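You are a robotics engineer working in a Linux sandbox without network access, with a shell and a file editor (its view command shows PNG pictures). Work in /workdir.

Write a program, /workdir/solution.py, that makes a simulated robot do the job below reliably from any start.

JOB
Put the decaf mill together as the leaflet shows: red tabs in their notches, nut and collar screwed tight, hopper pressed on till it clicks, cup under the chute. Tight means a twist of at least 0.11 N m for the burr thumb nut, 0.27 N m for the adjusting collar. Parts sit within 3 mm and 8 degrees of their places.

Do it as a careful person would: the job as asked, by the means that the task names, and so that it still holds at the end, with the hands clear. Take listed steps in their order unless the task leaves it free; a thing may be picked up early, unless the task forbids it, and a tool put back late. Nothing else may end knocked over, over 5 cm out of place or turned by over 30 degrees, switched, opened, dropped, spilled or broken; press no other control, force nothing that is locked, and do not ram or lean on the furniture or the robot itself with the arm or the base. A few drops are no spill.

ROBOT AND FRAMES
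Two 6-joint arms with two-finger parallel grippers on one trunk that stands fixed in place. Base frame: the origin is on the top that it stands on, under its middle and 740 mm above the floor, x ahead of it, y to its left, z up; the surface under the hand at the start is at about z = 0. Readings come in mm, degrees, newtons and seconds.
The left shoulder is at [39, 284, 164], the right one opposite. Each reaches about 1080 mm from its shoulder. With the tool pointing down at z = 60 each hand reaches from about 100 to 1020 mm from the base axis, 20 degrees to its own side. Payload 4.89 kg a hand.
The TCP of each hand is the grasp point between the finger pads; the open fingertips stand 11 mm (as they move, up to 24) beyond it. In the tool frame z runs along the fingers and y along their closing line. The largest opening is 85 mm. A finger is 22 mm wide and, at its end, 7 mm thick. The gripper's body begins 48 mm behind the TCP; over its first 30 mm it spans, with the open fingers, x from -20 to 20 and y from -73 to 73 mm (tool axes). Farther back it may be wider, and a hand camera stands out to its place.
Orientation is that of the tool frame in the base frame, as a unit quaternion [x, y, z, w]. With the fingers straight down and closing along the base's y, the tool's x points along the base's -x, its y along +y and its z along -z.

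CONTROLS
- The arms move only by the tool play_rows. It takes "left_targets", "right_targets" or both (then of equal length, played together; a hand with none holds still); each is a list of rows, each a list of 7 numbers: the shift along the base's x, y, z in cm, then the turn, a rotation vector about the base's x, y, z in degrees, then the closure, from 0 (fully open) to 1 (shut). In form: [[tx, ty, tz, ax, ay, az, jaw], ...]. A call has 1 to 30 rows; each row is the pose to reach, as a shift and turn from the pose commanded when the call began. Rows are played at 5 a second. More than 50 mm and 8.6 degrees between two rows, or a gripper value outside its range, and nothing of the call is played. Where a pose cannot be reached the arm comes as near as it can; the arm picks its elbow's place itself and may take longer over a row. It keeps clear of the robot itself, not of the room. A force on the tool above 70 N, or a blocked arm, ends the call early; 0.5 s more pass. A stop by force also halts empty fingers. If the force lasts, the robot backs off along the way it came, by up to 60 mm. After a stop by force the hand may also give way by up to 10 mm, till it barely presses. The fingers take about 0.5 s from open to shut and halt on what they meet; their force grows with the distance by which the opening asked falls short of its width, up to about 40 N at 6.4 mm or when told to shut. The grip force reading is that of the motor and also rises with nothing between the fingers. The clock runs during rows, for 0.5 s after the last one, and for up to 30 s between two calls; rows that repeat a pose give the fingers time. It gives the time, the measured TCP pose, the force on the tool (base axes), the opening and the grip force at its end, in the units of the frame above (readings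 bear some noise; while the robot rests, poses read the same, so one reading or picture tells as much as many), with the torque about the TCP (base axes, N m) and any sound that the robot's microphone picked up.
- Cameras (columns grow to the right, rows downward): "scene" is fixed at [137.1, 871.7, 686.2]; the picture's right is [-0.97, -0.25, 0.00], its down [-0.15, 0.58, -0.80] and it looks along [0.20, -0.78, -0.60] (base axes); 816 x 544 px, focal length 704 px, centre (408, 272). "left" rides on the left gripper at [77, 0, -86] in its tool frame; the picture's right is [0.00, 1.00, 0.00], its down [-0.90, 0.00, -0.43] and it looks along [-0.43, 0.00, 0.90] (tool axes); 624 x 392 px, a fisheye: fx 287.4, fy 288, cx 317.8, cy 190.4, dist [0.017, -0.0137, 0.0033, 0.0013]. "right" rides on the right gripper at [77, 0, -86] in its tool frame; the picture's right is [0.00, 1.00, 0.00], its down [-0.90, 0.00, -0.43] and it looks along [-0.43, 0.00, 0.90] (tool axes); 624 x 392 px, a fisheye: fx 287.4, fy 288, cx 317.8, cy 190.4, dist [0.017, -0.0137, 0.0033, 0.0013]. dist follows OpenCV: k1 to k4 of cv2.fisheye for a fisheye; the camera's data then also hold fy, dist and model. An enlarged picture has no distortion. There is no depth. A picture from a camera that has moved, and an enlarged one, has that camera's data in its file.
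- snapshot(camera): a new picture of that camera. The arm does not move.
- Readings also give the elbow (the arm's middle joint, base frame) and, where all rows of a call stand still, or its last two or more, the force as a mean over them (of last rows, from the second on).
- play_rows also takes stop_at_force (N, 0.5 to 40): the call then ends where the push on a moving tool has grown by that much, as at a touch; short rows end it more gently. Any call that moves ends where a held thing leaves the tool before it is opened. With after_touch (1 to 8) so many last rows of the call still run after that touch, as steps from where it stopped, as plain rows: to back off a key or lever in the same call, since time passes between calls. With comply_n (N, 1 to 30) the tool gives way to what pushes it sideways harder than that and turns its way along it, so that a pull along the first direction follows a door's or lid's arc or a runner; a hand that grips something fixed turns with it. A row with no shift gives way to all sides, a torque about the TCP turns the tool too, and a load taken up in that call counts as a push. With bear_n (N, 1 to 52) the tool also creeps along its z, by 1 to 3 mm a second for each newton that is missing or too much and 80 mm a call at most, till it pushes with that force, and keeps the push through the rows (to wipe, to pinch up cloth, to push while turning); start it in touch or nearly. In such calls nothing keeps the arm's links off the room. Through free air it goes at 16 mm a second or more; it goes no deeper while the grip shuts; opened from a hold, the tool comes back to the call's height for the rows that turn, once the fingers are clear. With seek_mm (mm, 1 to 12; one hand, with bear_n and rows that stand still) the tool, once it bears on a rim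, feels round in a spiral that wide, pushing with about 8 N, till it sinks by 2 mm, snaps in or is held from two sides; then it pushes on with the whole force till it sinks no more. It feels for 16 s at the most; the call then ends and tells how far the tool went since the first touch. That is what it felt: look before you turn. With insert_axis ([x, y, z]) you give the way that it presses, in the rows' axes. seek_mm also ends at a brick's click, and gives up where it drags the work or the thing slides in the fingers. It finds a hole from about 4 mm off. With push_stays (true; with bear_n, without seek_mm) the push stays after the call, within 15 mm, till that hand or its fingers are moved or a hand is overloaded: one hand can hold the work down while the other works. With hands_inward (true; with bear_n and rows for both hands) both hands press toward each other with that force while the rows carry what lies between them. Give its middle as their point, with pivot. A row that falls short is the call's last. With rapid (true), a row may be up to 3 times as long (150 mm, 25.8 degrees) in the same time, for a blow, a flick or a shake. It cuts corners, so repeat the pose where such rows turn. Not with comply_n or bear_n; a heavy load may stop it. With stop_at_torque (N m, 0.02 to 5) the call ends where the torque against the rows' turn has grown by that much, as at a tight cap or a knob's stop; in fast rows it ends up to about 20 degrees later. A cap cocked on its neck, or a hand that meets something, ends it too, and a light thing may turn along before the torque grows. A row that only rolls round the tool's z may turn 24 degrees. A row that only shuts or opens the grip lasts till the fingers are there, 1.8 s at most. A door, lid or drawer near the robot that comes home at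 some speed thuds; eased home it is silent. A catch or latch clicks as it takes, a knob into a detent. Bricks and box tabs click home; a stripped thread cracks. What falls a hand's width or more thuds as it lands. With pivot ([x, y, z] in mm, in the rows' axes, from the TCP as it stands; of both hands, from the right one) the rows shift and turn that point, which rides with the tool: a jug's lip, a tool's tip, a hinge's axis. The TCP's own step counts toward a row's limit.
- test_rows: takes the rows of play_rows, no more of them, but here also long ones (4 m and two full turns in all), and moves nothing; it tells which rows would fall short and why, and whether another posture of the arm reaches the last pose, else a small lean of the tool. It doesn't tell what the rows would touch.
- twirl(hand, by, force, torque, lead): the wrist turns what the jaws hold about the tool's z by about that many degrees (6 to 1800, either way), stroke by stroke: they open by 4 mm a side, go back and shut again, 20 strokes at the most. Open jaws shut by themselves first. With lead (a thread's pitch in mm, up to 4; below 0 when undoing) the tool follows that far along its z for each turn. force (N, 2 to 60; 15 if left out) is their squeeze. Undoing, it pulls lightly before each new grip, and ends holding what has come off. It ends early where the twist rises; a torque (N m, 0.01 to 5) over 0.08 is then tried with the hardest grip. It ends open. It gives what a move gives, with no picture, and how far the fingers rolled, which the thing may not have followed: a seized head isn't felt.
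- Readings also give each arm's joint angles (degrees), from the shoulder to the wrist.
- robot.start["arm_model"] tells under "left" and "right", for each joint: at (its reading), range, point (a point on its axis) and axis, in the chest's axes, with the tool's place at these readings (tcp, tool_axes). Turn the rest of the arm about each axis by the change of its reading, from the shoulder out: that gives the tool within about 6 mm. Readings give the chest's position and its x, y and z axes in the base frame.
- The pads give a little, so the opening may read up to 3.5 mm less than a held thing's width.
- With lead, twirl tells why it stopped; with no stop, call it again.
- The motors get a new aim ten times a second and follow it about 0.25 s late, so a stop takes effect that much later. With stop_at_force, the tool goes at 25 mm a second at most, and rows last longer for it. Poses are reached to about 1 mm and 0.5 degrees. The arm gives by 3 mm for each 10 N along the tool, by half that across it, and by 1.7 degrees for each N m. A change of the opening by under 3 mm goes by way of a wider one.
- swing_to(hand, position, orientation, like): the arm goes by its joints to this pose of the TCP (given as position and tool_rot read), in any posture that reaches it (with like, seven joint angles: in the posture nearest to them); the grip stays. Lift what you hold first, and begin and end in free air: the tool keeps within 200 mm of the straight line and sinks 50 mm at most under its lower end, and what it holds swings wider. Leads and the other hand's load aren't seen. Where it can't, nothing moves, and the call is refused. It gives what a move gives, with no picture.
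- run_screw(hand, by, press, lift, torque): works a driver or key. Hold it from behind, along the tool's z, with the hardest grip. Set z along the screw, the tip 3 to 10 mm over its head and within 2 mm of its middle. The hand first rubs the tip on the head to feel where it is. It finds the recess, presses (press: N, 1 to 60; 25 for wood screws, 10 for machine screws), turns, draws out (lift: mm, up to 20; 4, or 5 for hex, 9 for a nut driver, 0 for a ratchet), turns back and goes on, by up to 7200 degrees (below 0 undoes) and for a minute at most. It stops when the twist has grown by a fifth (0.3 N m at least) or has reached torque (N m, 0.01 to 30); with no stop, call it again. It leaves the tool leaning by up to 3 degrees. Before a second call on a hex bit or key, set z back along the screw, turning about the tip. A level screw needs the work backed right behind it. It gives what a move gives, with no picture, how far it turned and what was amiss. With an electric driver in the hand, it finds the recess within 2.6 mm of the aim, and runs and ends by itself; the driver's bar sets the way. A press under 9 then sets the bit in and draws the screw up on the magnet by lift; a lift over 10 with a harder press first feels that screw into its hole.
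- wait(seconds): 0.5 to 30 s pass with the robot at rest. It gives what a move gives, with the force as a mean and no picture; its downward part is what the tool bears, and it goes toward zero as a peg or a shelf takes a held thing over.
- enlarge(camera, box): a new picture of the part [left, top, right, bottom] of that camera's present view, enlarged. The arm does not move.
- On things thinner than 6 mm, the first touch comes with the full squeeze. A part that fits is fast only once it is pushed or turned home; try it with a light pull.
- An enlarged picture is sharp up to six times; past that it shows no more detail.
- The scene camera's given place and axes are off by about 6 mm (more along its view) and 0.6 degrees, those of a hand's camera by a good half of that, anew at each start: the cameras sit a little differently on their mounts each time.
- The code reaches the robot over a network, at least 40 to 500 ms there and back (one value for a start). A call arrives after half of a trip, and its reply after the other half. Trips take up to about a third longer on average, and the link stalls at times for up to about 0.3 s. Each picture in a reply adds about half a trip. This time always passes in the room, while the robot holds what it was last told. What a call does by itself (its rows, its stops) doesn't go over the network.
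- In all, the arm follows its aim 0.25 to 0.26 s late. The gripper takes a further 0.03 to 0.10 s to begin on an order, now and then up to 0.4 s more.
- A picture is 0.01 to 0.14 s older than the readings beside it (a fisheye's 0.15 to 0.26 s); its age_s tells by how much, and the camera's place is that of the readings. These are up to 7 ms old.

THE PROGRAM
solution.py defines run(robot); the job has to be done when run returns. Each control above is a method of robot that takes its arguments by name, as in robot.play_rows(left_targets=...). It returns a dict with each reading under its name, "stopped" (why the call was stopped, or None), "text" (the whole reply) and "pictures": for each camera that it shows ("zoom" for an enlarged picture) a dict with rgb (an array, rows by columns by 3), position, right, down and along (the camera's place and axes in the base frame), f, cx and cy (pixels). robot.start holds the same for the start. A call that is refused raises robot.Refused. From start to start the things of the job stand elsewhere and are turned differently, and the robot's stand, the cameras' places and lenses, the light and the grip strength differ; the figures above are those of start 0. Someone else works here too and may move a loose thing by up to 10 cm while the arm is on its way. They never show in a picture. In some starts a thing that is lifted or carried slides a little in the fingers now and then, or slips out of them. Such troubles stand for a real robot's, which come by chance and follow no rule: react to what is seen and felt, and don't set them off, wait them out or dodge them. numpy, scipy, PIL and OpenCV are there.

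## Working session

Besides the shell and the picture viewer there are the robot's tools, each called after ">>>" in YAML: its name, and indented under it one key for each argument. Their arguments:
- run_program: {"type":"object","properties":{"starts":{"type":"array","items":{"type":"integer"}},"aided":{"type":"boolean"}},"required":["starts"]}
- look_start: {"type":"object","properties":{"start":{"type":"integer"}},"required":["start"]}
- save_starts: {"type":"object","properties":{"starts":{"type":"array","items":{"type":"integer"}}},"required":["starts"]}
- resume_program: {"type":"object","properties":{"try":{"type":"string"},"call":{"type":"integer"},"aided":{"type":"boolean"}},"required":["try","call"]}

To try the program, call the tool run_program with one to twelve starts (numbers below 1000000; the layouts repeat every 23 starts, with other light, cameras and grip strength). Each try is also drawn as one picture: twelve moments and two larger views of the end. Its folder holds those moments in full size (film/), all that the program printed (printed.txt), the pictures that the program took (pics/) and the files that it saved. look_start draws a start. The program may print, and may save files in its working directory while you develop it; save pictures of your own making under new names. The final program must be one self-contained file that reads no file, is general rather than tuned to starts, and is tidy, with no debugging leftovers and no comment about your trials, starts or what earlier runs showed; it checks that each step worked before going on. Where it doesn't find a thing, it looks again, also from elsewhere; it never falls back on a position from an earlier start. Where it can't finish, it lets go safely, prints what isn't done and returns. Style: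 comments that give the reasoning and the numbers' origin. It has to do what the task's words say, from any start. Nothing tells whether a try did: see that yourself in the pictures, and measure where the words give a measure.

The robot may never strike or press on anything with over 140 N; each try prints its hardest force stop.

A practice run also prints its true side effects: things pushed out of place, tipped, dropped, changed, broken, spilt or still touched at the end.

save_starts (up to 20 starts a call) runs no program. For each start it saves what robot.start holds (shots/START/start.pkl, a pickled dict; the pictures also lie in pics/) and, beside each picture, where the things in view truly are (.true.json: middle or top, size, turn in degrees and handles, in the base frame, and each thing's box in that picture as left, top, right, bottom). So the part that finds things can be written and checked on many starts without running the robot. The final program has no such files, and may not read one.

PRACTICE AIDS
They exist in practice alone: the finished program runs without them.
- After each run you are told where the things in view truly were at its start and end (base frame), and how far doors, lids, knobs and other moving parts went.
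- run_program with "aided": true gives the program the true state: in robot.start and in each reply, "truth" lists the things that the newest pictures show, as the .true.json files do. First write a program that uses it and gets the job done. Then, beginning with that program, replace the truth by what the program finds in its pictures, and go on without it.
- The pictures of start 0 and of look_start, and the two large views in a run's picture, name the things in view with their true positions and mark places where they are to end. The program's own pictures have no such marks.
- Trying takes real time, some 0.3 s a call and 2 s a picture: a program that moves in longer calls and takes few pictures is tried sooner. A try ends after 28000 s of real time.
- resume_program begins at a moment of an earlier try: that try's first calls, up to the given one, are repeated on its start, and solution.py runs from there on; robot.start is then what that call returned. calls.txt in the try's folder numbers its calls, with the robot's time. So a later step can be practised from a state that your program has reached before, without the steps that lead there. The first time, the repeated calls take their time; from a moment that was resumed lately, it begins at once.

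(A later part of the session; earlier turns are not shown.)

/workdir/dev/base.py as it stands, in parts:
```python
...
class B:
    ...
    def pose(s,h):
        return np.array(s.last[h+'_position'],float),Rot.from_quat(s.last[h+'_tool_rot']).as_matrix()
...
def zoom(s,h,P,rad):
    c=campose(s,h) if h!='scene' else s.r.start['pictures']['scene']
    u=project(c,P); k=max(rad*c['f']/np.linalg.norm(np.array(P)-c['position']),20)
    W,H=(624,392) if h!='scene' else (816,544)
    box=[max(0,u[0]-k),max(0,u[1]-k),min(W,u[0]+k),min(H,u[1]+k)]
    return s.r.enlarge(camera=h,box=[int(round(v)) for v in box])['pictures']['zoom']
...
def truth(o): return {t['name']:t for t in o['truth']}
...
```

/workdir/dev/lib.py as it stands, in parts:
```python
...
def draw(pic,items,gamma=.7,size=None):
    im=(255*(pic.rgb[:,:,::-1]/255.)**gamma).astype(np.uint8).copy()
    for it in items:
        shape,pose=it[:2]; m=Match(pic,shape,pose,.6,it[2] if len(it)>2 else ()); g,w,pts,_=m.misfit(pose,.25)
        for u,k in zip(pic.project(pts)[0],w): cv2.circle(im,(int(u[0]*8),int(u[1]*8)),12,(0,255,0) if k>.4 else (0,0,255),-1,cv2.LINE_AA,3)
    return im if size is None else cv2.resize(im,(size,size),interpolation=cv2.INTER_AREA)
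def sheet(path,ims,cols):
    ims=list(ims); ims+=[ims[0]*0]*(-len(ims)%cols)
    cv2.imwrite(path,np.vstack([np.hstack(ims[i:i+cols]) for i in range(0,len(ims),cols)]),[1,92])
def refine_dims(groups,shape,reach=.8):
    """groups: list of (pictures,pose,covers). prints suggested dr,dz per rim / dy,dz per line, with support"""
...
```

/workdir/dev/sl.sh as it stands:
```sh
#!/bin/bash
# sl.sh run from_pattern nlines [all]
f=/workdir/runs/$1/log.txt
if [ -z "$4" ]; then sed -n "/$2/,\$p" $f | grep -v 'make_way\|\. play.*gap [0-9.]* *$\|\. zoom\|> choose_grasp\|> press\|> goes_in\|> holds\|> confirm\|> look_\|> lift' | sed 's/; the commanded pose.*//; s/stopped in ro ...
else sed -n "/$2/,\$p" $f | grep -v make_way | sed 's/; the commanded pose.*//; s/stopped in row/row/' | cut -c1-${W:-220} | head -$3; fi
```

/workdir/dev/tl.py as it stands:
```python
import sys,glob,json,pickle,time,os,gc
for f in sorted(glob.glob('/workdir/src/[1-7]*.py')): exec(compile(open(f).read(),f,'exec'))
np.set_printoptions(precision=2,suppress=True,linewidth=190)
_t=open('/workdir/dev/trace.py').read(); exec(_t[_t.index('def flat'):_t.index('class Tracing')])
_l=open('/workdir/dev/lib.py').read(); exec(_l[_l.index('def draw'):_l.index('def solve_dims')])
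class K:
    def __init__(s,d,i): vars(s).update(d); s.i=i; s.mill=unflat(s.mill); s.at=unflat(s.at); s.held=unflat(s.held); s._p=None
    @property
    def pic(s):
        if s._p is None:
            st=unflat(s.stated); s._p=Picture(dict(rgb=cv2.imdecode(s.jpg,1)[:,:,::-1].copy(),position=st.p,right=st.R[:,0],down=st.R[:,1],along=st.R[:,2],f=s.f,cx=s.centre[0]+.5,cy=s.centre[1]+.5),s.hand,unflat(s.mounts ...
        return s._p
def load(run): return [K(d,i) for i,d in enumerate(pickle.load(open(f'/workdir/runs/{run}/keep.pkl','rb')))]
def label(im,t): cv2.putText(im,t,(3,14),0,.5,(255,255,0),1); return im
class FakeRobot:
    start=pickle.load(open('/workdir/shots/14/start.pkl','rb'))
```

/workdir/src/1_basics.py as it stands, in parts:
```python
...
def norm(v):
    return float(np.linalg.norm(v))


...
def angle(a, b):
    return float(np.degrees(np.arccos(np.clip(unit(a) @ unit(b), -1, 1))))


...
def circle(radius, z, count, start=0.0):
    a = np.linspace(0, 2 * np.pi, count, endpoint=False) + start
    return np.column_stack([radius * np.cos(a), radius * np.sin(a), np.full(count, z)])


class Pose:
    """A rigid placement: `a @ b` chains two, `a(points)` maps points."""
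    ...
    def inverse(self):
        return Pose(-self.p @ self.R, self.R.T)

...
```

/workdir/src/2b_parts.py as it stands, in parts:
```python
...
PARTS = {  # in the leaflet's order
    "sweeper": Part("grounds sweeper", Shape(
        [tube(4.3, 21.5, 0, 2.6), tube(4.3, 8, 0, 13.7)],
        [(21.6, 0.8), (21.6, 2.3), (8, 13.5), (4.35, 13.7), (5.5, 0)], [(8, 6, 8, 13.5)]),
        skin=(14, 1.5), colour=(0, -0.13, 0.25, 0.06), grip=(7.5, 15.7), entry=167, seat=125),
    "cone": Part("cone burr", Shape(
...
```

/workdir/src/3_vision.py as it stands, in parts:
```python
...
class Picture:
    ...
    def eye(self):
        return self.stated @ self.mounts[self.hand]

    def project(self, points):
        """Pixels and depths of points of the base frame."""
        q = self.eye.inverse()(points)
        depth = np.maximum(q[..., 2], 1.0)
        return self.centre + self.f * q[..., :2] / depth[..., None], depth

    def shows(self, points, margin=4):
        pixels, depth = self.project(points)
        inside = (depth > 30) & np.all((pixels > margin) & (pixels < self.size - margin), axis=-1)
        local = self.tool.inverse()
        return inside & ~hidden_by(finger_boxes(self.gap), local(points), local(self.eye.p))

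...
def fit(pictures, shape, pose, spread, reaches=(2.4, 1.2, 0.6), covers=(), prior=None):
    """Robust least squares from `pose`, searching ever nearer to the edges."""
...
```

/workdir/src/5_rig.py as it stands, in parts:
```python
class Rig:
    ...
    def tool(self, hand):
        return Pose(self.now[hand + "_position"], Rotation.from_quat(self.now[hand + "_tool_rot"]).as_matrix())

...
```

```bash
cd /workdir && W=190 dev/sl.sh 026_start5 '> set_in lid' 32 all; W=190 dev/sl.sh 026_start8 '> set_in hopper' 26 all; sed -n 615,626p runs/026_start8/log.txt | cut -c1-200;  sed -n 660,668p runs/026_start8/log.txt | cut -c1-200; sed -n 828,840p runs/026_start3/log.txt | cut -c1-200
```

```text
 307  813.1 > set_in lid
 308  817.1   . play_ r 15  p [413.7  50.4 304.6] F [0.3 0.4 0.6] gap 21.5  
 308  817.1   > look_at_mill right
 309  817.1     . zoom r 92
 310  817.1     . zoom r 93
 310  817.1     = mill [374.6   8.9   0. ] head -179.3 err [ 1.6 -1.5] dyaw 0.7 sup 0.74 0.74 0.74 0.49 0.38 0.43 [1.1s]
 311  820.0   . play_ r 4  p [375.    9.5 287.2] F [ 1.7  0.1 -0.2] gap 21.5  
 311  820.0   > look_in_hand
 312  820.0     . zoom r 94
 312  820.0     = held [-0.7 -0.3 35.7] axis [  -0.9    0.4 -100. ] | lid foot [376.    9.7 251.5] tilt 0.8 err [1.9 0.9 0.7] truetilt 1 age 0 sup 0.73 0.72 0.73 0.73 [0.5s]
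 312  820.0   > lower lid 210
 313  822.0     . play_ r 4 {'stop_at_force': 8} p [374.2   7.3 267.7] F [ 0.5  1.1 -0.2] gap 21.5  
 314  822.9     . play_ r 1  p [374.1   7.4 267.8] F [ 1.4  0.1 -0.3] gap 21.5  
 315  823.7     . play_ r 1  p [373.4   8.3 267.4] F [0.6 0.4 0. ] gap 21.5  
 315  823.7     > goes_in lid
 315  823.7       > press 7 15
 316  827.3         . play_ r 15 {'bear_n': 7} p [373.4   8.7 258. ] F [0.5 2.1 1.8] gap 21.5  heard: pop
 316  827.3         = foot [  0.1  -0.6 222.3] [0.0s]
 316  827.3       = True foot [  0.1  -0.6 222.3] [0.0s]
 316  827.3     = True foot [  0.1  -0.6 222.3] [0.0s]
 316  827.3 > drive_home lid
 316  827.3   = foot [  0.1  -0.6 222.3] ['pop'] [0.0s]
 316  827.3 > let_go
 317  828.3   . play_ r 1  p [373.4   8.3 256.7] F [ 0.3  0.4 -0.1] gap 30.2  
 318  830.0   . play_ r 5  p [374.2   8.  292.4] F [ 0.1 -0.1  0.5] gap 30.2  
 318  830.0 > inspect right lid
 319  831.2   . play_ r 1  p [373.9   7.7 292.5] F [ 0.  -0.2  0.6] gap 85.4  
 320  832.5   . play_ r 3  p [360.7  -1.1 315.6] F [-0.3 -0.2  0.4] gap 85.4  
 321  832.5   . zoom r 95
 321  832.5   = True 0.74:[1.  1.7 1.1]/0.3 true lid foot [374.6   8.9 221. ] tilt 0.0 err [1.6 0.9 0.2] truetilt 0 age 0 [0.4s]
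 321  832.5 ===== cup321
 321  832.5 > take cup
 260  792.1 > set_in hopper
 261  795.9   . play_ r 13  p [313.8  49.1 273.2] F [ 0.3  0.1 -0.2] gap 77.0  
 261  795.9   > look_at_mill right
 262  795.9     . zoom r 72
 263  795.9     . zoom r 73
 263  795.9     = mill [274.2  10.5   0. ] head 179.3 err [0.2 0.9] dyaw -0.7 sup 0.27 0.26 0.27 0.25 0.45 0.53 [0.6s]
 264  799.4   . play_ r 4  p [274.1   9.8 258.2] F [ 0.   0.  -0.7] gap 77.0  
 264  799.4   > look_in_hand
 265  799.4     . zoom r 74
 265  799.4     = held [-2.9  0.3 65.9] axis [  9.3  -0.1 -99.6] | hopper foot [276.   12.2 192.3] tilt 5.4 err [-0.4 -0.3  1.1] truetilt 3 age 0 sup 0.23 0.31 0.28 0.30 [0.4s]
 265  799.4   > lower hopper 225
 266  802.3     . play_ r 5 {'stop_at_force': 8} p [277.6  13.9 235.6] F [ 0.4 -0.9 -1.2] gap 77.0  
 267  803.4     . play_ r 1  p [276.7  12.  237.1] F [0.5 0.5 0. ] gap 77.0  
 267  803.4     > goes_in hopper
 267  803.4       > press 7 20
 268  808.3         . play_ r 20 {'bear_n': 7} p [275.3  12.  225.8] F [-5.1 -1.1  6.2] gap 77.0  heard: snap
 268  808.3         = foot [  1.5   0.6 159.9] [0.0s]
 268  808.3       = True foot [  1.5   0.6 159.9] [0.0s]
 268  808.3     = True foot [  1.5   0.6 159.9] [0.0s]
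 268  808.3 > drive_home hopper
 268  808.3   > press 12
 269  810.8     . play_ r 8 {'bear_n': 12} p [275.3  12.  225.8] F [-5.1 -2.3 11.8] gap 77.0  
 269  810.8     = foot [  1.5   0.6 159.9] [0.0s]
 269  810.8   > press 18
 270  813.3     . play_ r 8 {'bear_n': 18} p [275.4  12.1 225.4] F [-6.  -3.6 16.2] gap 77.0  
 270  813.3     = foot [  1.    0.3 159.5] [0.0s]
 297  870.5   > press 18
 298  873.0     . play_ l 8 {'bear_n': 18} p [272.4  11.7 220. ] F [-5.7  1.9 16.9] gap 78.0  
 298  873.0     = foot [ -0.3   2.9 157.2] [0.0s]
 298  873.0   > press 25
 299  875.6     . play_ l 8 {'bear_n': 25} p [273.7  10.6 209.6] F [ 0.8 -3.8 19.3] gap 77.2  
 299  875.6     = foot [ -2.2   3.8 146.8] [0.0s]
 299  875.6   = foot [ -2.2   3.8 146.8] [] [0.0s]
 299  875.6 > let_go
 300  877.3   . play_ l 1  p [273.7  10.7 209.1] F [-0.4 -0.6  0.2] gap 85.0  heard: pop
 301  879.7   . play_ l 7  p [273.   11.3 255.7] F [ 0.8 -0.5 -0.2] gap 85.0  
 301  879.7   !! Trouble the left hand was held up on its way (out of reach)
 301  879.7 > recover
 316  916.0     = hopper foot [275.7  11.1 157.6] tilt 0.0 err [1.7 0.1 1.6] truetilt 0 age 0 sup 0.30 0.22 [0.2s]
 317  918.4   . play_ r 3  p [275.4  11.3 257.4] F [ 0.6  1.  -0.2] gap 85.1  
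 318  919.5   . play_ r 1  p [276.6  10.4 257.5] F [-0.2  0.6  0.4] gap 85.1  
 319  920.6   . play_ r 1  p [275.8  10.2 257.7] F [ 0.3 -0.3 -0.5] gap 85.1  
 320  921.8   . play_ r 1  p [275.6  11.4 257.4] F [-0.2  0.3  0.2] gap 85.1  
 321  924.8   . play_ r 10 {'stop_at_force': 5} p [275.5  11.6 220.7] F [0.9 0.7 0.4] gap 85.1  
 322  926.5   . play_ r 1  p [273.7  10.8 220.9] F [-6.9  0.4  4. ] gap 77.0  heard: snap
 323  926.5   . zoom r 86
 323  926.5   = held [-0.2 -0.  63.2] axis [   0.6    0.  -100. ] | hopper foot [273.4  10.5 157.7] tilt 0.3 err [-0.4  0.6  1.7] truetilt 0 age 0 misjudged [-0.8 -0.   1.2] [4.6s]
 406 1046.0     . zoom r 112
 406 1046.0     = lid foot [343.4 -27.4 221.7] tilt 0.0 err [ 0.4  0.6 -0. ] truetilt 0 age 0 sup 0.81 0.71 [0.2s]
 407 1048.1   . play_ r 3  p [342.7 -27.6 273.6] F [-0.4 -0.6 -0.3] gap 34.9  
 408 1049.1   . play_ r 1  p [342.8 -27.3 275.4] F [ 0.3 -0.3 -0.7] gap 34.9  
 409 1050.9   . play_ r 5 {'stop_at_force': 5} p [344.3 -28.2 257.8] F [-0.4  0.2  0. ] gap 34.9  
 410 1051.9   . play_ r 1  p [343.9 -27.2 259.1] F [0.8 0.  0.2] gap 34.9  
 411 1053.1   . play_ r 1  p [343.8 -27.2 259. ] F [-0.7 -0.7  0. ] gap 22.1  heard: pop
 412 1053.1   . zoom r 113
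 412 1053.1   = held [-0.5  0.  37.3] axis [   0.8    0.  -100. ] | lid foot [343.6 -27.2 221.7] tilt 0.2 err [-0.4 -0.1 -0. ] truetilt 0 age 0 misjudged [ 0.4  0.  -0.5] [4.4s]
 412 1053.1 > drive_home lid
 412 1053.1   > press 12
 413 1056.6     . play_ r 8 {'bear_n': 12} p [343.1 -28.3 258.7] F [-3.4 -6.8 13.2] gap 22.1  heard: snap
 413 1056.6     = foot [ -1.3   0.6 221.4] [0.0s]
```

```bash
cd /workdir && cat dev/lib.py | sed -n '/def draw/,/def solve_dims/p'; cat dev/h1.py | head -30; python3 - <<'E'
exec(open('dev/tl.py').read())
for run in ['026_start3','026_start4']:
    ks=load(run)
    print([(k.i,k.part,k.why.split('/')[-1]) for k in ks][:22])
E
```

```text
def draw(pic,items,gamma=.7,size=None):
    im=(255*(pic.rgb[:,:,::-1]/255.)**gamma).astype(np.uint8).copy()
    for it in items:
        shape,pose=it[:2]; m=Match(pic,shape,pose,.6,it[2] if len(it)>2 else ()); g,w,pts,_=m.misfit(pose,.25)
        for u,k in zip(pic.project(pts)[0],w): cv2.circle(im,(int(u[0]*8),int(u[1]*8)),12,(0,255,0) if k>.4 else (0,0,255),-1,cv2.LINE_AA,3)
    return im if size is None else cv2.resize(im,(size,size),interpolation=cv2.INTER_AREA)
def sheet(path,ims,cols):
    ims=list(ims); ims+=[ims[0]*0]*(-len(ims)%cols)
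    cv2.imwrite(path,np.vstack([np.hstack(ims[i:i+cols]) for i in range(0,len(ims),cols)]),[1,92])
def refine_dims(groups,shape,reach=.8):
    """groups: list of (pictures,pose,covers). prints suggested dr,dz per rim / dy,dz per line, with support"""
    data={}
    for pics,pose,cov in groups:
        for p in pics:
            m=Match(p,shape,pose,reach,cov); g,w,pts,sl=m.misfit(pose,reach*.5); sl=sl@pose.R; w2=m.misfit(pose,.25)[1]
            rad=unit(m.local*[1,1,0])
            for n in np.unique(m.numbers):
                k=m.numbers==n
                if len(shape.rims)<=n<len(shape.rims)+len(shape.lines): J=sl[k]
                else: J=np.column_stack([np.sum(sl[k]*rad[k],1),sl[k,2]])
                data.setdefault(n,[]).append((J,g[k],w[k],w2[k]))
    al=shape.rims+shape.lines+shape.walls
    for n in sorted(data):
        J,g,w,w2=(np.concatenate(x) for x in zip(*data[n]))
        d=np.linalg.solve(J.T@(J*w[:,None])+np.eye(J.shape[1])*.5,J.T@(g*w)); print(n,al[n],'n',len(g),'sup %.2f'%w2.mean(),'d',d)
def solve_dims(make,d,groups,reaches,calibrate=True,spread=[10,10,.01,.01,.01,.01],free=None):
exec(open('/workdir/dev/tl.py').read())
ims=[]; G={}
for run in ('024_start14','024_start0','024_start10'):
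    seen=set()
    for k in load(run):
        if k.why.endswith('look_in_hand') and k.held[0] not in seen:
            n,h=k.held; seen.add(n); p=k.pic; S=PARTS[n].shape
            f=fit([p],S,p.tool@h,[3,3,3,1.5,1.5,.01],(1.5,1,.6)); q=p.tool.inverse()@f.pose
            e=p.eye.inverse()
            print(run,n,'grasp',h.p,'free',q.p,'depth diff',round(norm(e(f.pose(PARTS[n].middle)))-norm(e((p.tool@h)(PARTS[n].middle))),2),'sup',round(f.support,2),'true err',f.pose(PARTS[n].middle)-k.truth[n]['centre'],'mount',p.mounts[p.hand].p)
            G.setdefault(n,[]).append(([p],p.tool@h,()))
            if len(ims)<6 and run.endswith('14'): ims.append(label(draw(p,[(S,p.tool@h)],size=620),n))
sheet('view/a.jpg',ims,3)
[(0, 'sweeper', 'survey'), (1, 'sweeper', 'survey'), (2, 'sweeper', 'survey'), (3, 'sweeper', 'survey'), (4, 'sweeper', 'survey'), (5, 'sweeper', 'survey'), (6, 'sweeper', 'survey'), (7, 'sweeper', 'survey'), (8, 'sweeper', 'calibrate'), (9, 'sweeper', 'calibrate'), (10, 'sweeper', 'calibrate'), (11, 'sweeper', 'calibrate'), (12, 'sweeper', 'calibrate'), (13, 'sweeper', 'calibrate'), (14, 'sweeper', 'calibrate'), (15, 'sweeper', 'calibrate'), (16, 'sweeper', 'calibrate'), (17, 'sweeper', 'calibrate'), (18, 'sweeper', 'examine'), (19, 'sweeper', 'examine'), (20, 'sweeper', 'examine'), (21, 'sweeper', 'examine')]
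[(0, 'sweeper', 'survey'), (1, 'sweeper', 'survey'), (2, 'sweeper', 'survey'), (3, 'sweeper', 'survey'), (4, 'sweeper', 'survey'), (5, 'sweeper', 'survey'), (6, 'sweeper', 'survey'), (7, 'sweeper', 'survey'), (8, 'sweeper', 'calibrate'), (9, 'sweeper', 'calibrate'), (10, 'sweeper', 'calibrate'), (11, 'sweeper', 'calibrate'), (12, 'sweeper', 'calibrate'), (13, 'sweeper', 'calibrate'), (14, 'sweeper', 'calibrate'), (15, 'sweeper', 'calibrate'), (16, 'sweeper', 'calibrate'), (17, 'sweeper', 'calibrate'), (18, 'sweeper', 'examine'), (19, 'sweeper', 'examine'), (20, 'sweeper', 'examine'), (21, 'sweeper', 'examine')]
```

```bash
cd /workdir && cat > dev/c1.py <<'E'
exec(open('/workdir/dev/tl.py').read())
ims=[]
for run in ['026_start3','026_start4','026_start0','026_start22']:
    for k in load(run):
        if k.why.endswith('look_at_mill') and k.part in('sweeper','cone','nut','ring'):
            p=k.pic; h=k.mill([82,0,16]); e=k.mill.inverse()(p.eye.p)
            if p.shows(k.mill(circle(30,16,8)+[82,0,0])).mean()>.7 and e[0]>40 and len(ims)<6:
                u=p.project(h)[0]; s=45*p.f/norm(h-p.eye.p)
                im=(255*(p.rgb[:,:,::-1]/255.)**.55).astype(np.uint8)
                c=cv2.getRectSubPix(im,(int(3*s),int(3*s)),tuple(map(float,u)))
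                ims.append(label(cv2.resize(c,(480,480),interpolation=cv2.INTER_CUBIC),f'{run} {k.i} {e.round()}'))
print(len(ims)); sheet('view/a.jpg',ims,3)
E
python3 dev/c1.py; ls runs/008_start14 runs/008_start14/pics | head -60; sed -n '/def loadpic/,/^def /p' dev/lib.py
```

```text
0
runs/008_start14:
calls.txt
film
film.png
pics
printed.txt
solution.py

runs/008_start14/pics:
000_left.json
000_left.png
000_right.json
000_right.png
000_scene.json
000_scene.png
091_zoom.json
091_zoom.png
092_zoom.json
092_zoom.png
095_zoom.json
095_zoom.png
097_zoom.json
097_zoom.png
100_zoom.json
100_zoom.png
101_zoom.json
101_zoom.png
105_zoom.json
105_zoom.png
106_zoom.json
106_zoom.png
109_zoom.json
109_zoom.png
110_zoom.json
110_zoom.png
114_zoom.json
114_zoom.png
115_zoom.json
115_zoom.png
118_zoom.json
118_zoom.png
119_zoom.json
119_zoom.png
123_zoom.json
123_zoom.png
124_zoom.json
124_zoom.png
129_zoom.json
129_zoom.png
133_zoom.json
133_zoom.png
138_zoom.json
138_zoom.png
145_zoom.json
145_zoom.png
146_zoom.json
146_zoom.png
149_zoom.json
149_zoom.png
151_zoom.json
def loadpic(path,hand,mounts,gap=85):
    c=json.load(open(path[:-4]+'.json')); c['rgb']=cv2.imread(path)[:,:,::-1].copy()
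    p=Picture(c,hand,mounts,None,gap); p.tool=p.stated@_CAM.inverse(); p.name=path; return p
def draw(pic,items,gamma=.7,size=None):Traceback (most recent call last):
  File "/workdir/dev/c1.py", line 12, in <module>
    print(len(ims)); sheet('view/a.jpg',ims,3)
                     ~~~~~^^^^^^^^^^^^^^^^^^^^
  File "<string>", line 8, in sheet
IndexError: list index out of range
```

View /workdir/view/a.jpg

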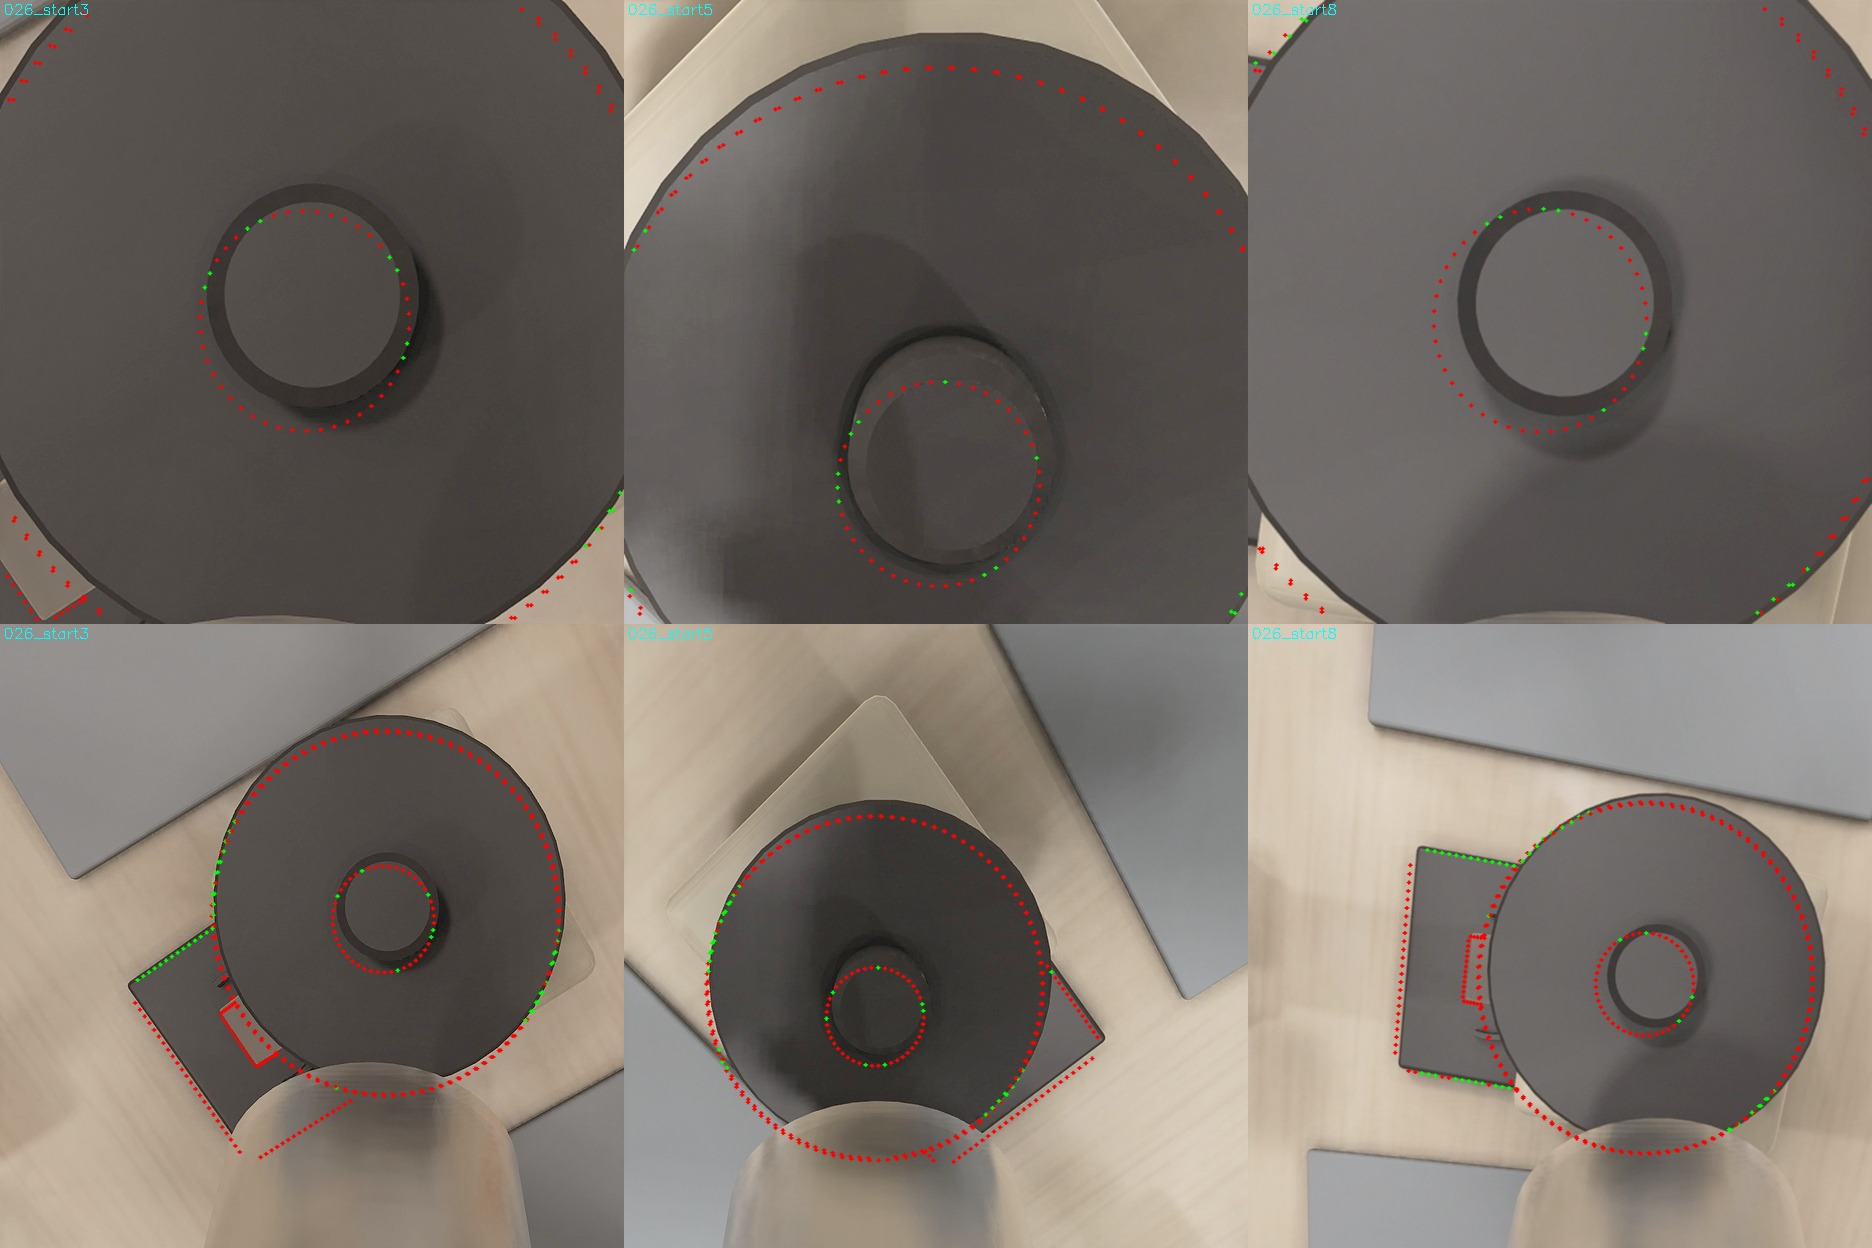

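```bash
cd /workdir && cat > dev/c1.py <<'E'
exec(open('/workdir/dev/tl.py').read())
fs=sorted(glob.glob('runs/008_start14/pics/*zoom.png'))
ims=[label(cv2.resize((255*(cv2.imread(f)/255.)**.6).astype(np.uint8),(260,260)),f[-12:-9]) for f in fs]
sheet('view/a.jpg',ims,7)
E
python3 dev/c1.py; cat dev/m3.py | head -30
```

```text
exec(open('/workdir/dev/m1.py').read().split("def make")[0])
def make(ri,ro,zt,rt,rs,zs,zb,zg,rg,rb,xf,xb,w,zp,bv,cx,c0,c1,zc,g0,g1,gz,gd,gy,kx,kz,kw,kz0,top=167):
    L=[((xf,-50,0),(xf,50,0)),((xb,-50,0),(xb,50,0)),((xf-bv,-50,zp),(xf-bv,50,zp))]
    for s in (-1,1):
        L+=[((-50,s*w,0),(120,s*w,0)),((50,s*(w-bv),zp),(120,s*(w-bv),zp)),((kx,s*kw,kz),(46,s*kw,kz0))]
    L+=[((kx,-kw,kz),(kx,kw,kz))]
    for r in (c0,c1):
        A=np.radians(np.arange(100,261,16)); P=[(cx+r*np.cos(a),r*np.sin(a),zc) for a in A]; L+=list(zip(P,P[1:]))
    return Shape([[(ri,zb),(ro,zb),(ro,zt),(ri,zt)],[(0,zb),(rs,zb),(rs,zs),(rt,top),(0,top)]],[(ri,zt),(ro,zt),(rt,top),(rs,zs),(rg,zg),(rb,zb)],[(rs,135,rs,155)],L,boxes=[((-54,-49.5,5),(44,49.5,zb-.8)),((xb+1,-w+1,.5),(xf-1,w-1,zp-1))])
d=dict(ri=23.2,ro=27.7,zt=137,rt=2.83,rs=3.97,zs=165.7,zb=125.1,zg=131,rg=27.7,rb=27.7,xf=128,xb=-60,w=55,zp=10,bv=1,cx=80,c0=28.5,c1=32.5,zc=15,g0=0,g1=0,gz=0,gd=0,gy=0,kx=72,kz=98,kw=13,kz0=119)
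S0=Shape(make(**d).sections,make(**d).rims,make(**d).walls,boxes=make(**d).boxes); G=[]
for h in HANDS:
    fits=[]
    for p in near:
        if p.hand==h:
            e=p.eye.R; q,s=slide(p,S0,Pose([382,-7,0],turn([0,0,168])),10,ways=(e[:,0],e[:,1])); fits.append(fit([p],S0,q,[3,3,3,.01,.01,.01],(1.5,1,.6)))
    pose=calibrate(fits,[10,10,10,.01,.01,.01]); print(h,pose.p,mounts[h].p,turn_of(mounts[h].R))
    G.append([[p for p in near if p.hand==h],Pose(pose.p,pose.R),()])
solve_dims(lambda **k:Shape(make(**k).sections,make(**k).rims,make(**k).walls,boxes=make(**k).boxes),d,G,[1,1,1,.7,.7,.7,.5,.5,.5],spread=[10,10,10,.01,.01,.01],free='ri ro zt rt rs zs zb zg rg rb'.split())
print([g[1].p for g in G])
for g,h in zip(G,HANDS): g[0]=[p for p in pics if p.hand==h]
S=solve_dims(make,d,G,[3]*5+[2]*5+[1]*5,calibrate=False,spread=[.01,.01,.01,.01,.01,2],free='xf xb w zp bv cx c0 c1 zc kx kz kw kz0'.split())
print([(g[1].p,turn_of(g[1].R)) for g in G])
pose=G[0][1]
sheet('view/a.jpg',[draw(p,[(S,pose)],.5,size=624) for p in (wide[6],front[1],front[2])],3)
```

View /workdir/view/a.jpg

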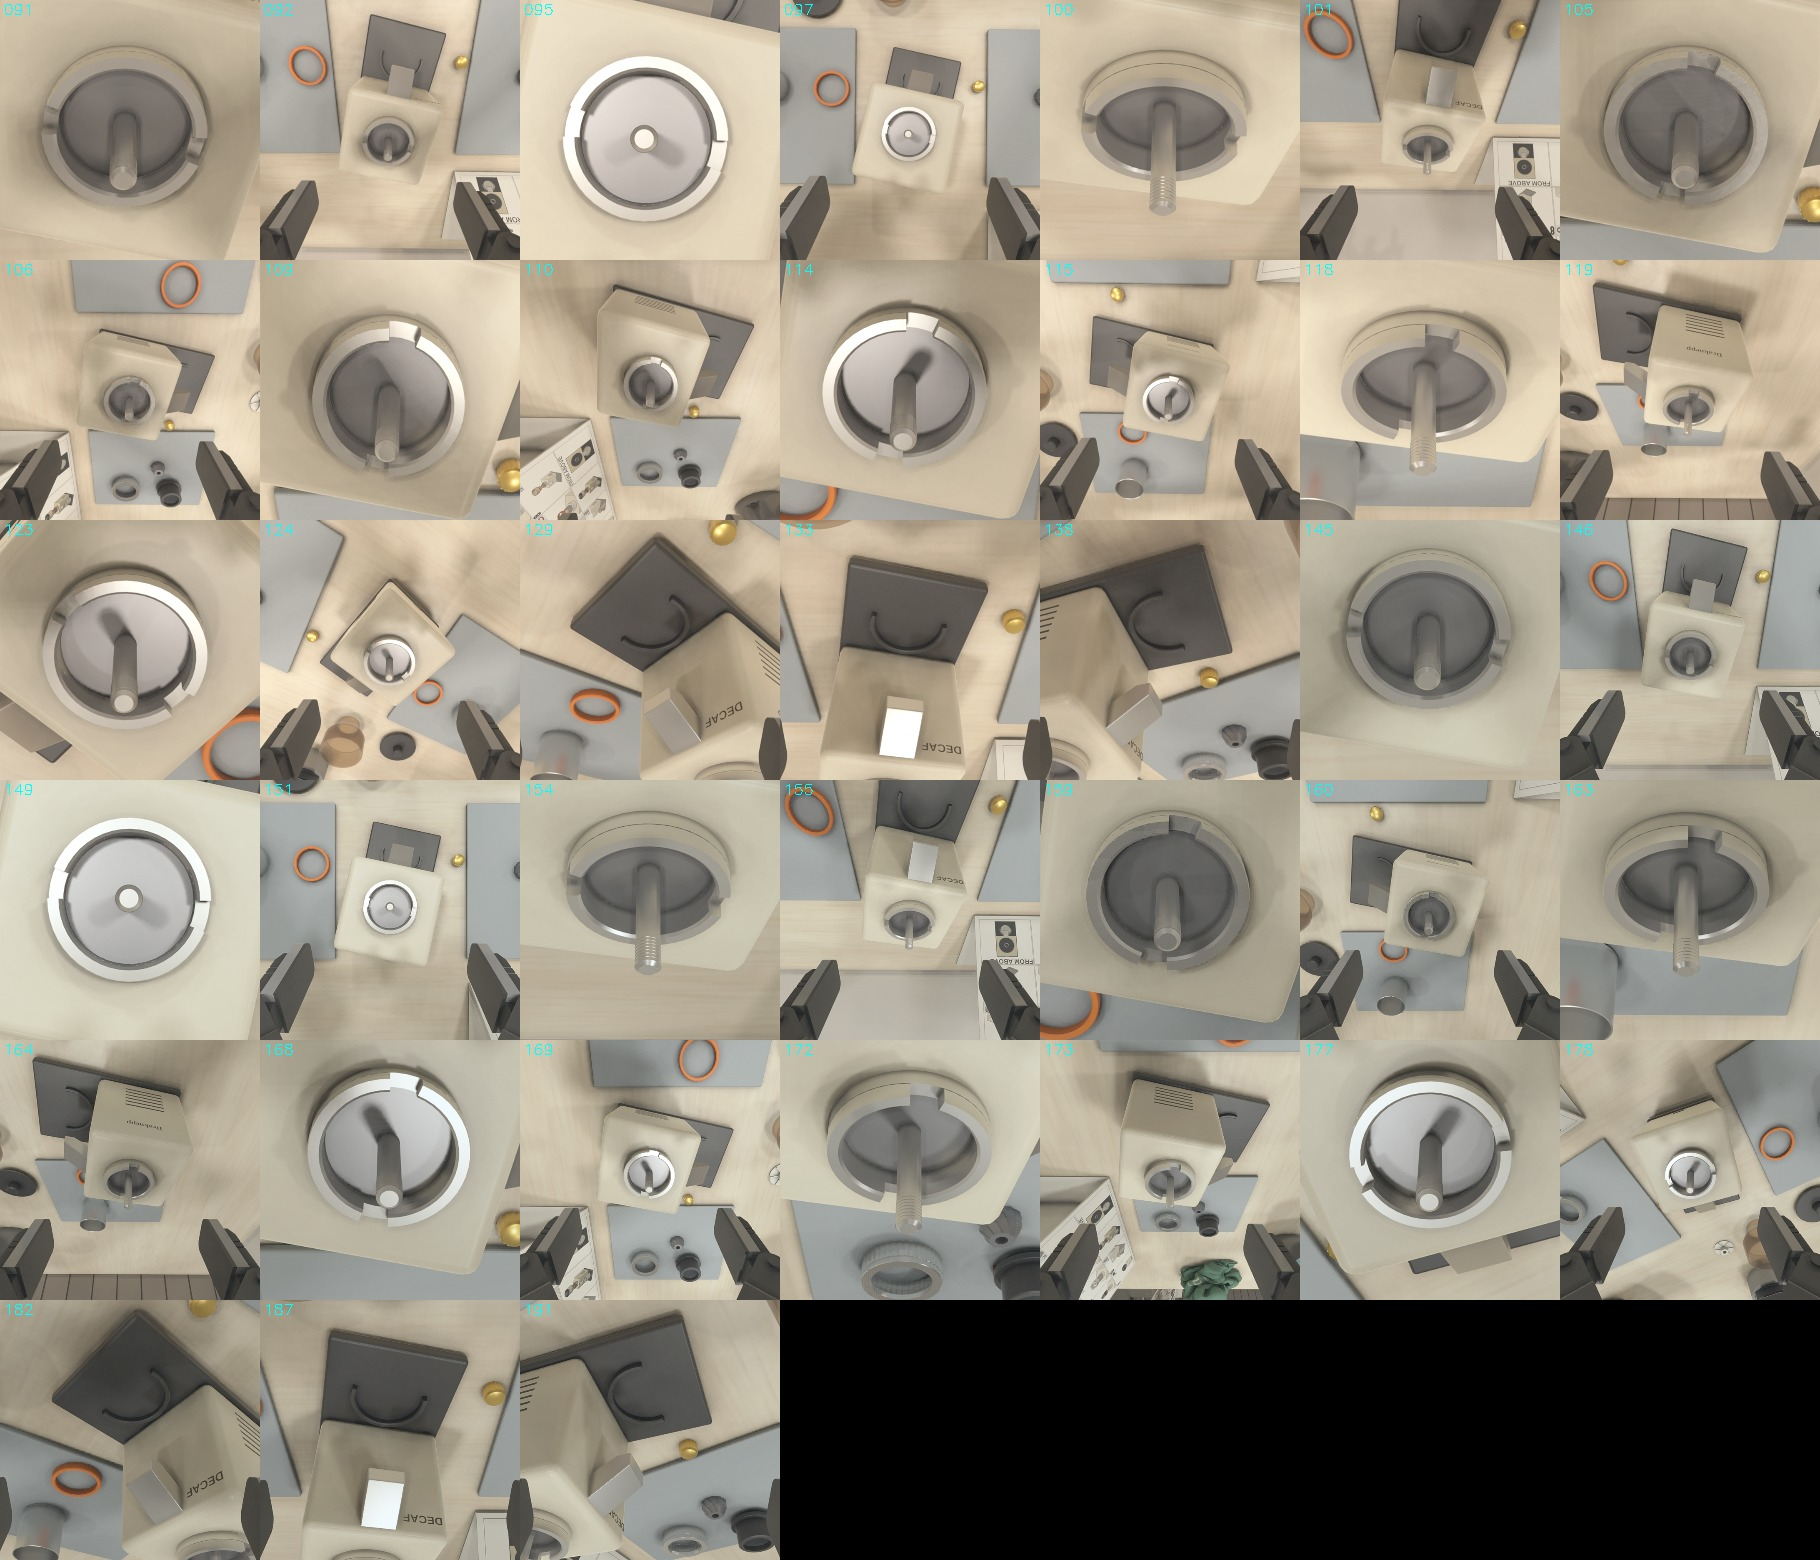

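```bash
cd /workdir && cat > dev/c2.py <<'E'
exec(open('/workdir/dev/tl.py').read())
ims=[]; G=[]
H=PARTS['hopper'].shape
for run in ['026_start0','026_start1','026_start3','026_start4','026_start5','026_start22']:
    ks=load(run); k=[k for k in ks if k.part=='lid' and k.why.endswith('look_at_mill')][:2]; nxt=ks[k[1].i+1]
    mill=nxt.mill; place=mill@Pose((0,0,156)); cov=[(PARTS['lid'].shape,k[0].pic.tool@k[0].held[1])]
    f=fit([k[0].pic,k[1].pic],H,place,[1,1,.3,1.5,1.5,.01],(2,1.2,.6),cov)
    print(run,'sup',round(f.support,2),'top off',f.pose(72*Z)-place(72*Z),'foot off',f.pose.p-place.p,'tilt',round(angle(f.pose.axis,Z),1),k[0].truth['hopper'])
    ims.append(label(draw(k[0].pic,[(H,place,cov)],size=620),run)); G.append(([k[0].pic,k[1].pic],f.pose,cov))
refine_dims(G,H)
sheet('view/a.jpg',ims,3)
E
python3 dev/c2.py
```

```text
026_start0 sup 0.41 top off [-0.22 -0.48  0.36] foot off [0.43 0.57 0.38] tilt 1.0 {'name': 'small hopper', 'centre': [358.0, 2.0, 192.0], 'size': [77.0, 77.0, 72.0], 'yaw': 8.0, 'tilt': 0, 'foot_top_z': [156.0, 228.0], 'n': 289}
026_start1 sup 0.43 top off [-0.19  0.09  0.51] foot off [ 0.3  -0.26  0.52] tilt 0.5 {'name': 'small hopper', 'centre': [303.0, -53.0, 192.0], 'size': [77.0, 77.0, 72.0], 'yaw': -17.0, 'tilt': 0, 'foot_top_z': [156.0, 228.0], 'n': 313}
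026_start3 sup 0.45 top off [-0.53  0.04  0.4 ] foot off [ 0.33 -0.09  0.4 ] tilt 0.7 {'name': 'small hopper', 'centre': [342.0, -29.0, 192.0], 'size': [77.0, 77.0, 72.0], 'yaw': 159.0, 'tilt': 0, 'foot_top_z': [156.0, 228.0], 'n': 323}
026_start4 sup 0.41 top off [-0.54  0.17  0.11] foot off [ 0.46 -0.33  0.12] tilt 0.9 {'name': 'small hopper', 'centre': [497.0, -14.0, 192.0], 'size': [77.0, 77.0, 72.0], 'yaw': -17.0, 'tilt': 0, 'foot_top_z': [156.0, 228.0], 'n': 294}
026_start5 sup 0.38 top off [-0.19 -0.14 -0.08] foot off [ 0.06  0.55 -0.07] tilt 0.6 {'name': 'small hopper', 'centre': [373.0, 10.0, 192.0], 'size': [77.0, 77.0, 72.0], 'yaw': 147.0, 'tilt': 0, 'foot_top_z': [156.0, 228.0], 'n': 309}
026_start22 sup 0.41 top off [ 0.02 -0.2   0.04] foot off [0.24 0.32 0.04] tilt 0.4 {'name': 'small hopper', 'centre': [379.0, 47.0, 192.0], 'size': [77.0, 77.0, 72.0], 'yaw': 120.0, 'tilt': 0, 'foot_top_z': [156.0, 228.0], 'n': 287}
0 (39, 72) n 637 sup 0.12 d [0.03 0.21]
1 (37, 71.8) n 700 sup 0.35 d [-0.14  0.78]
2 (25.1, 0) n 888 sup 0.37 d [-0.22  1.29]
3 (23.3, 0.2) n 840 sup 0.76 d [0.06 0.4 ]
4 (37.1, 38) n 1068 sup 0.31 d [ 0.15 -0.38]
5 (23.3, 13.7) n 840 sup 0.52 d [-0.1  -0.77]
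```

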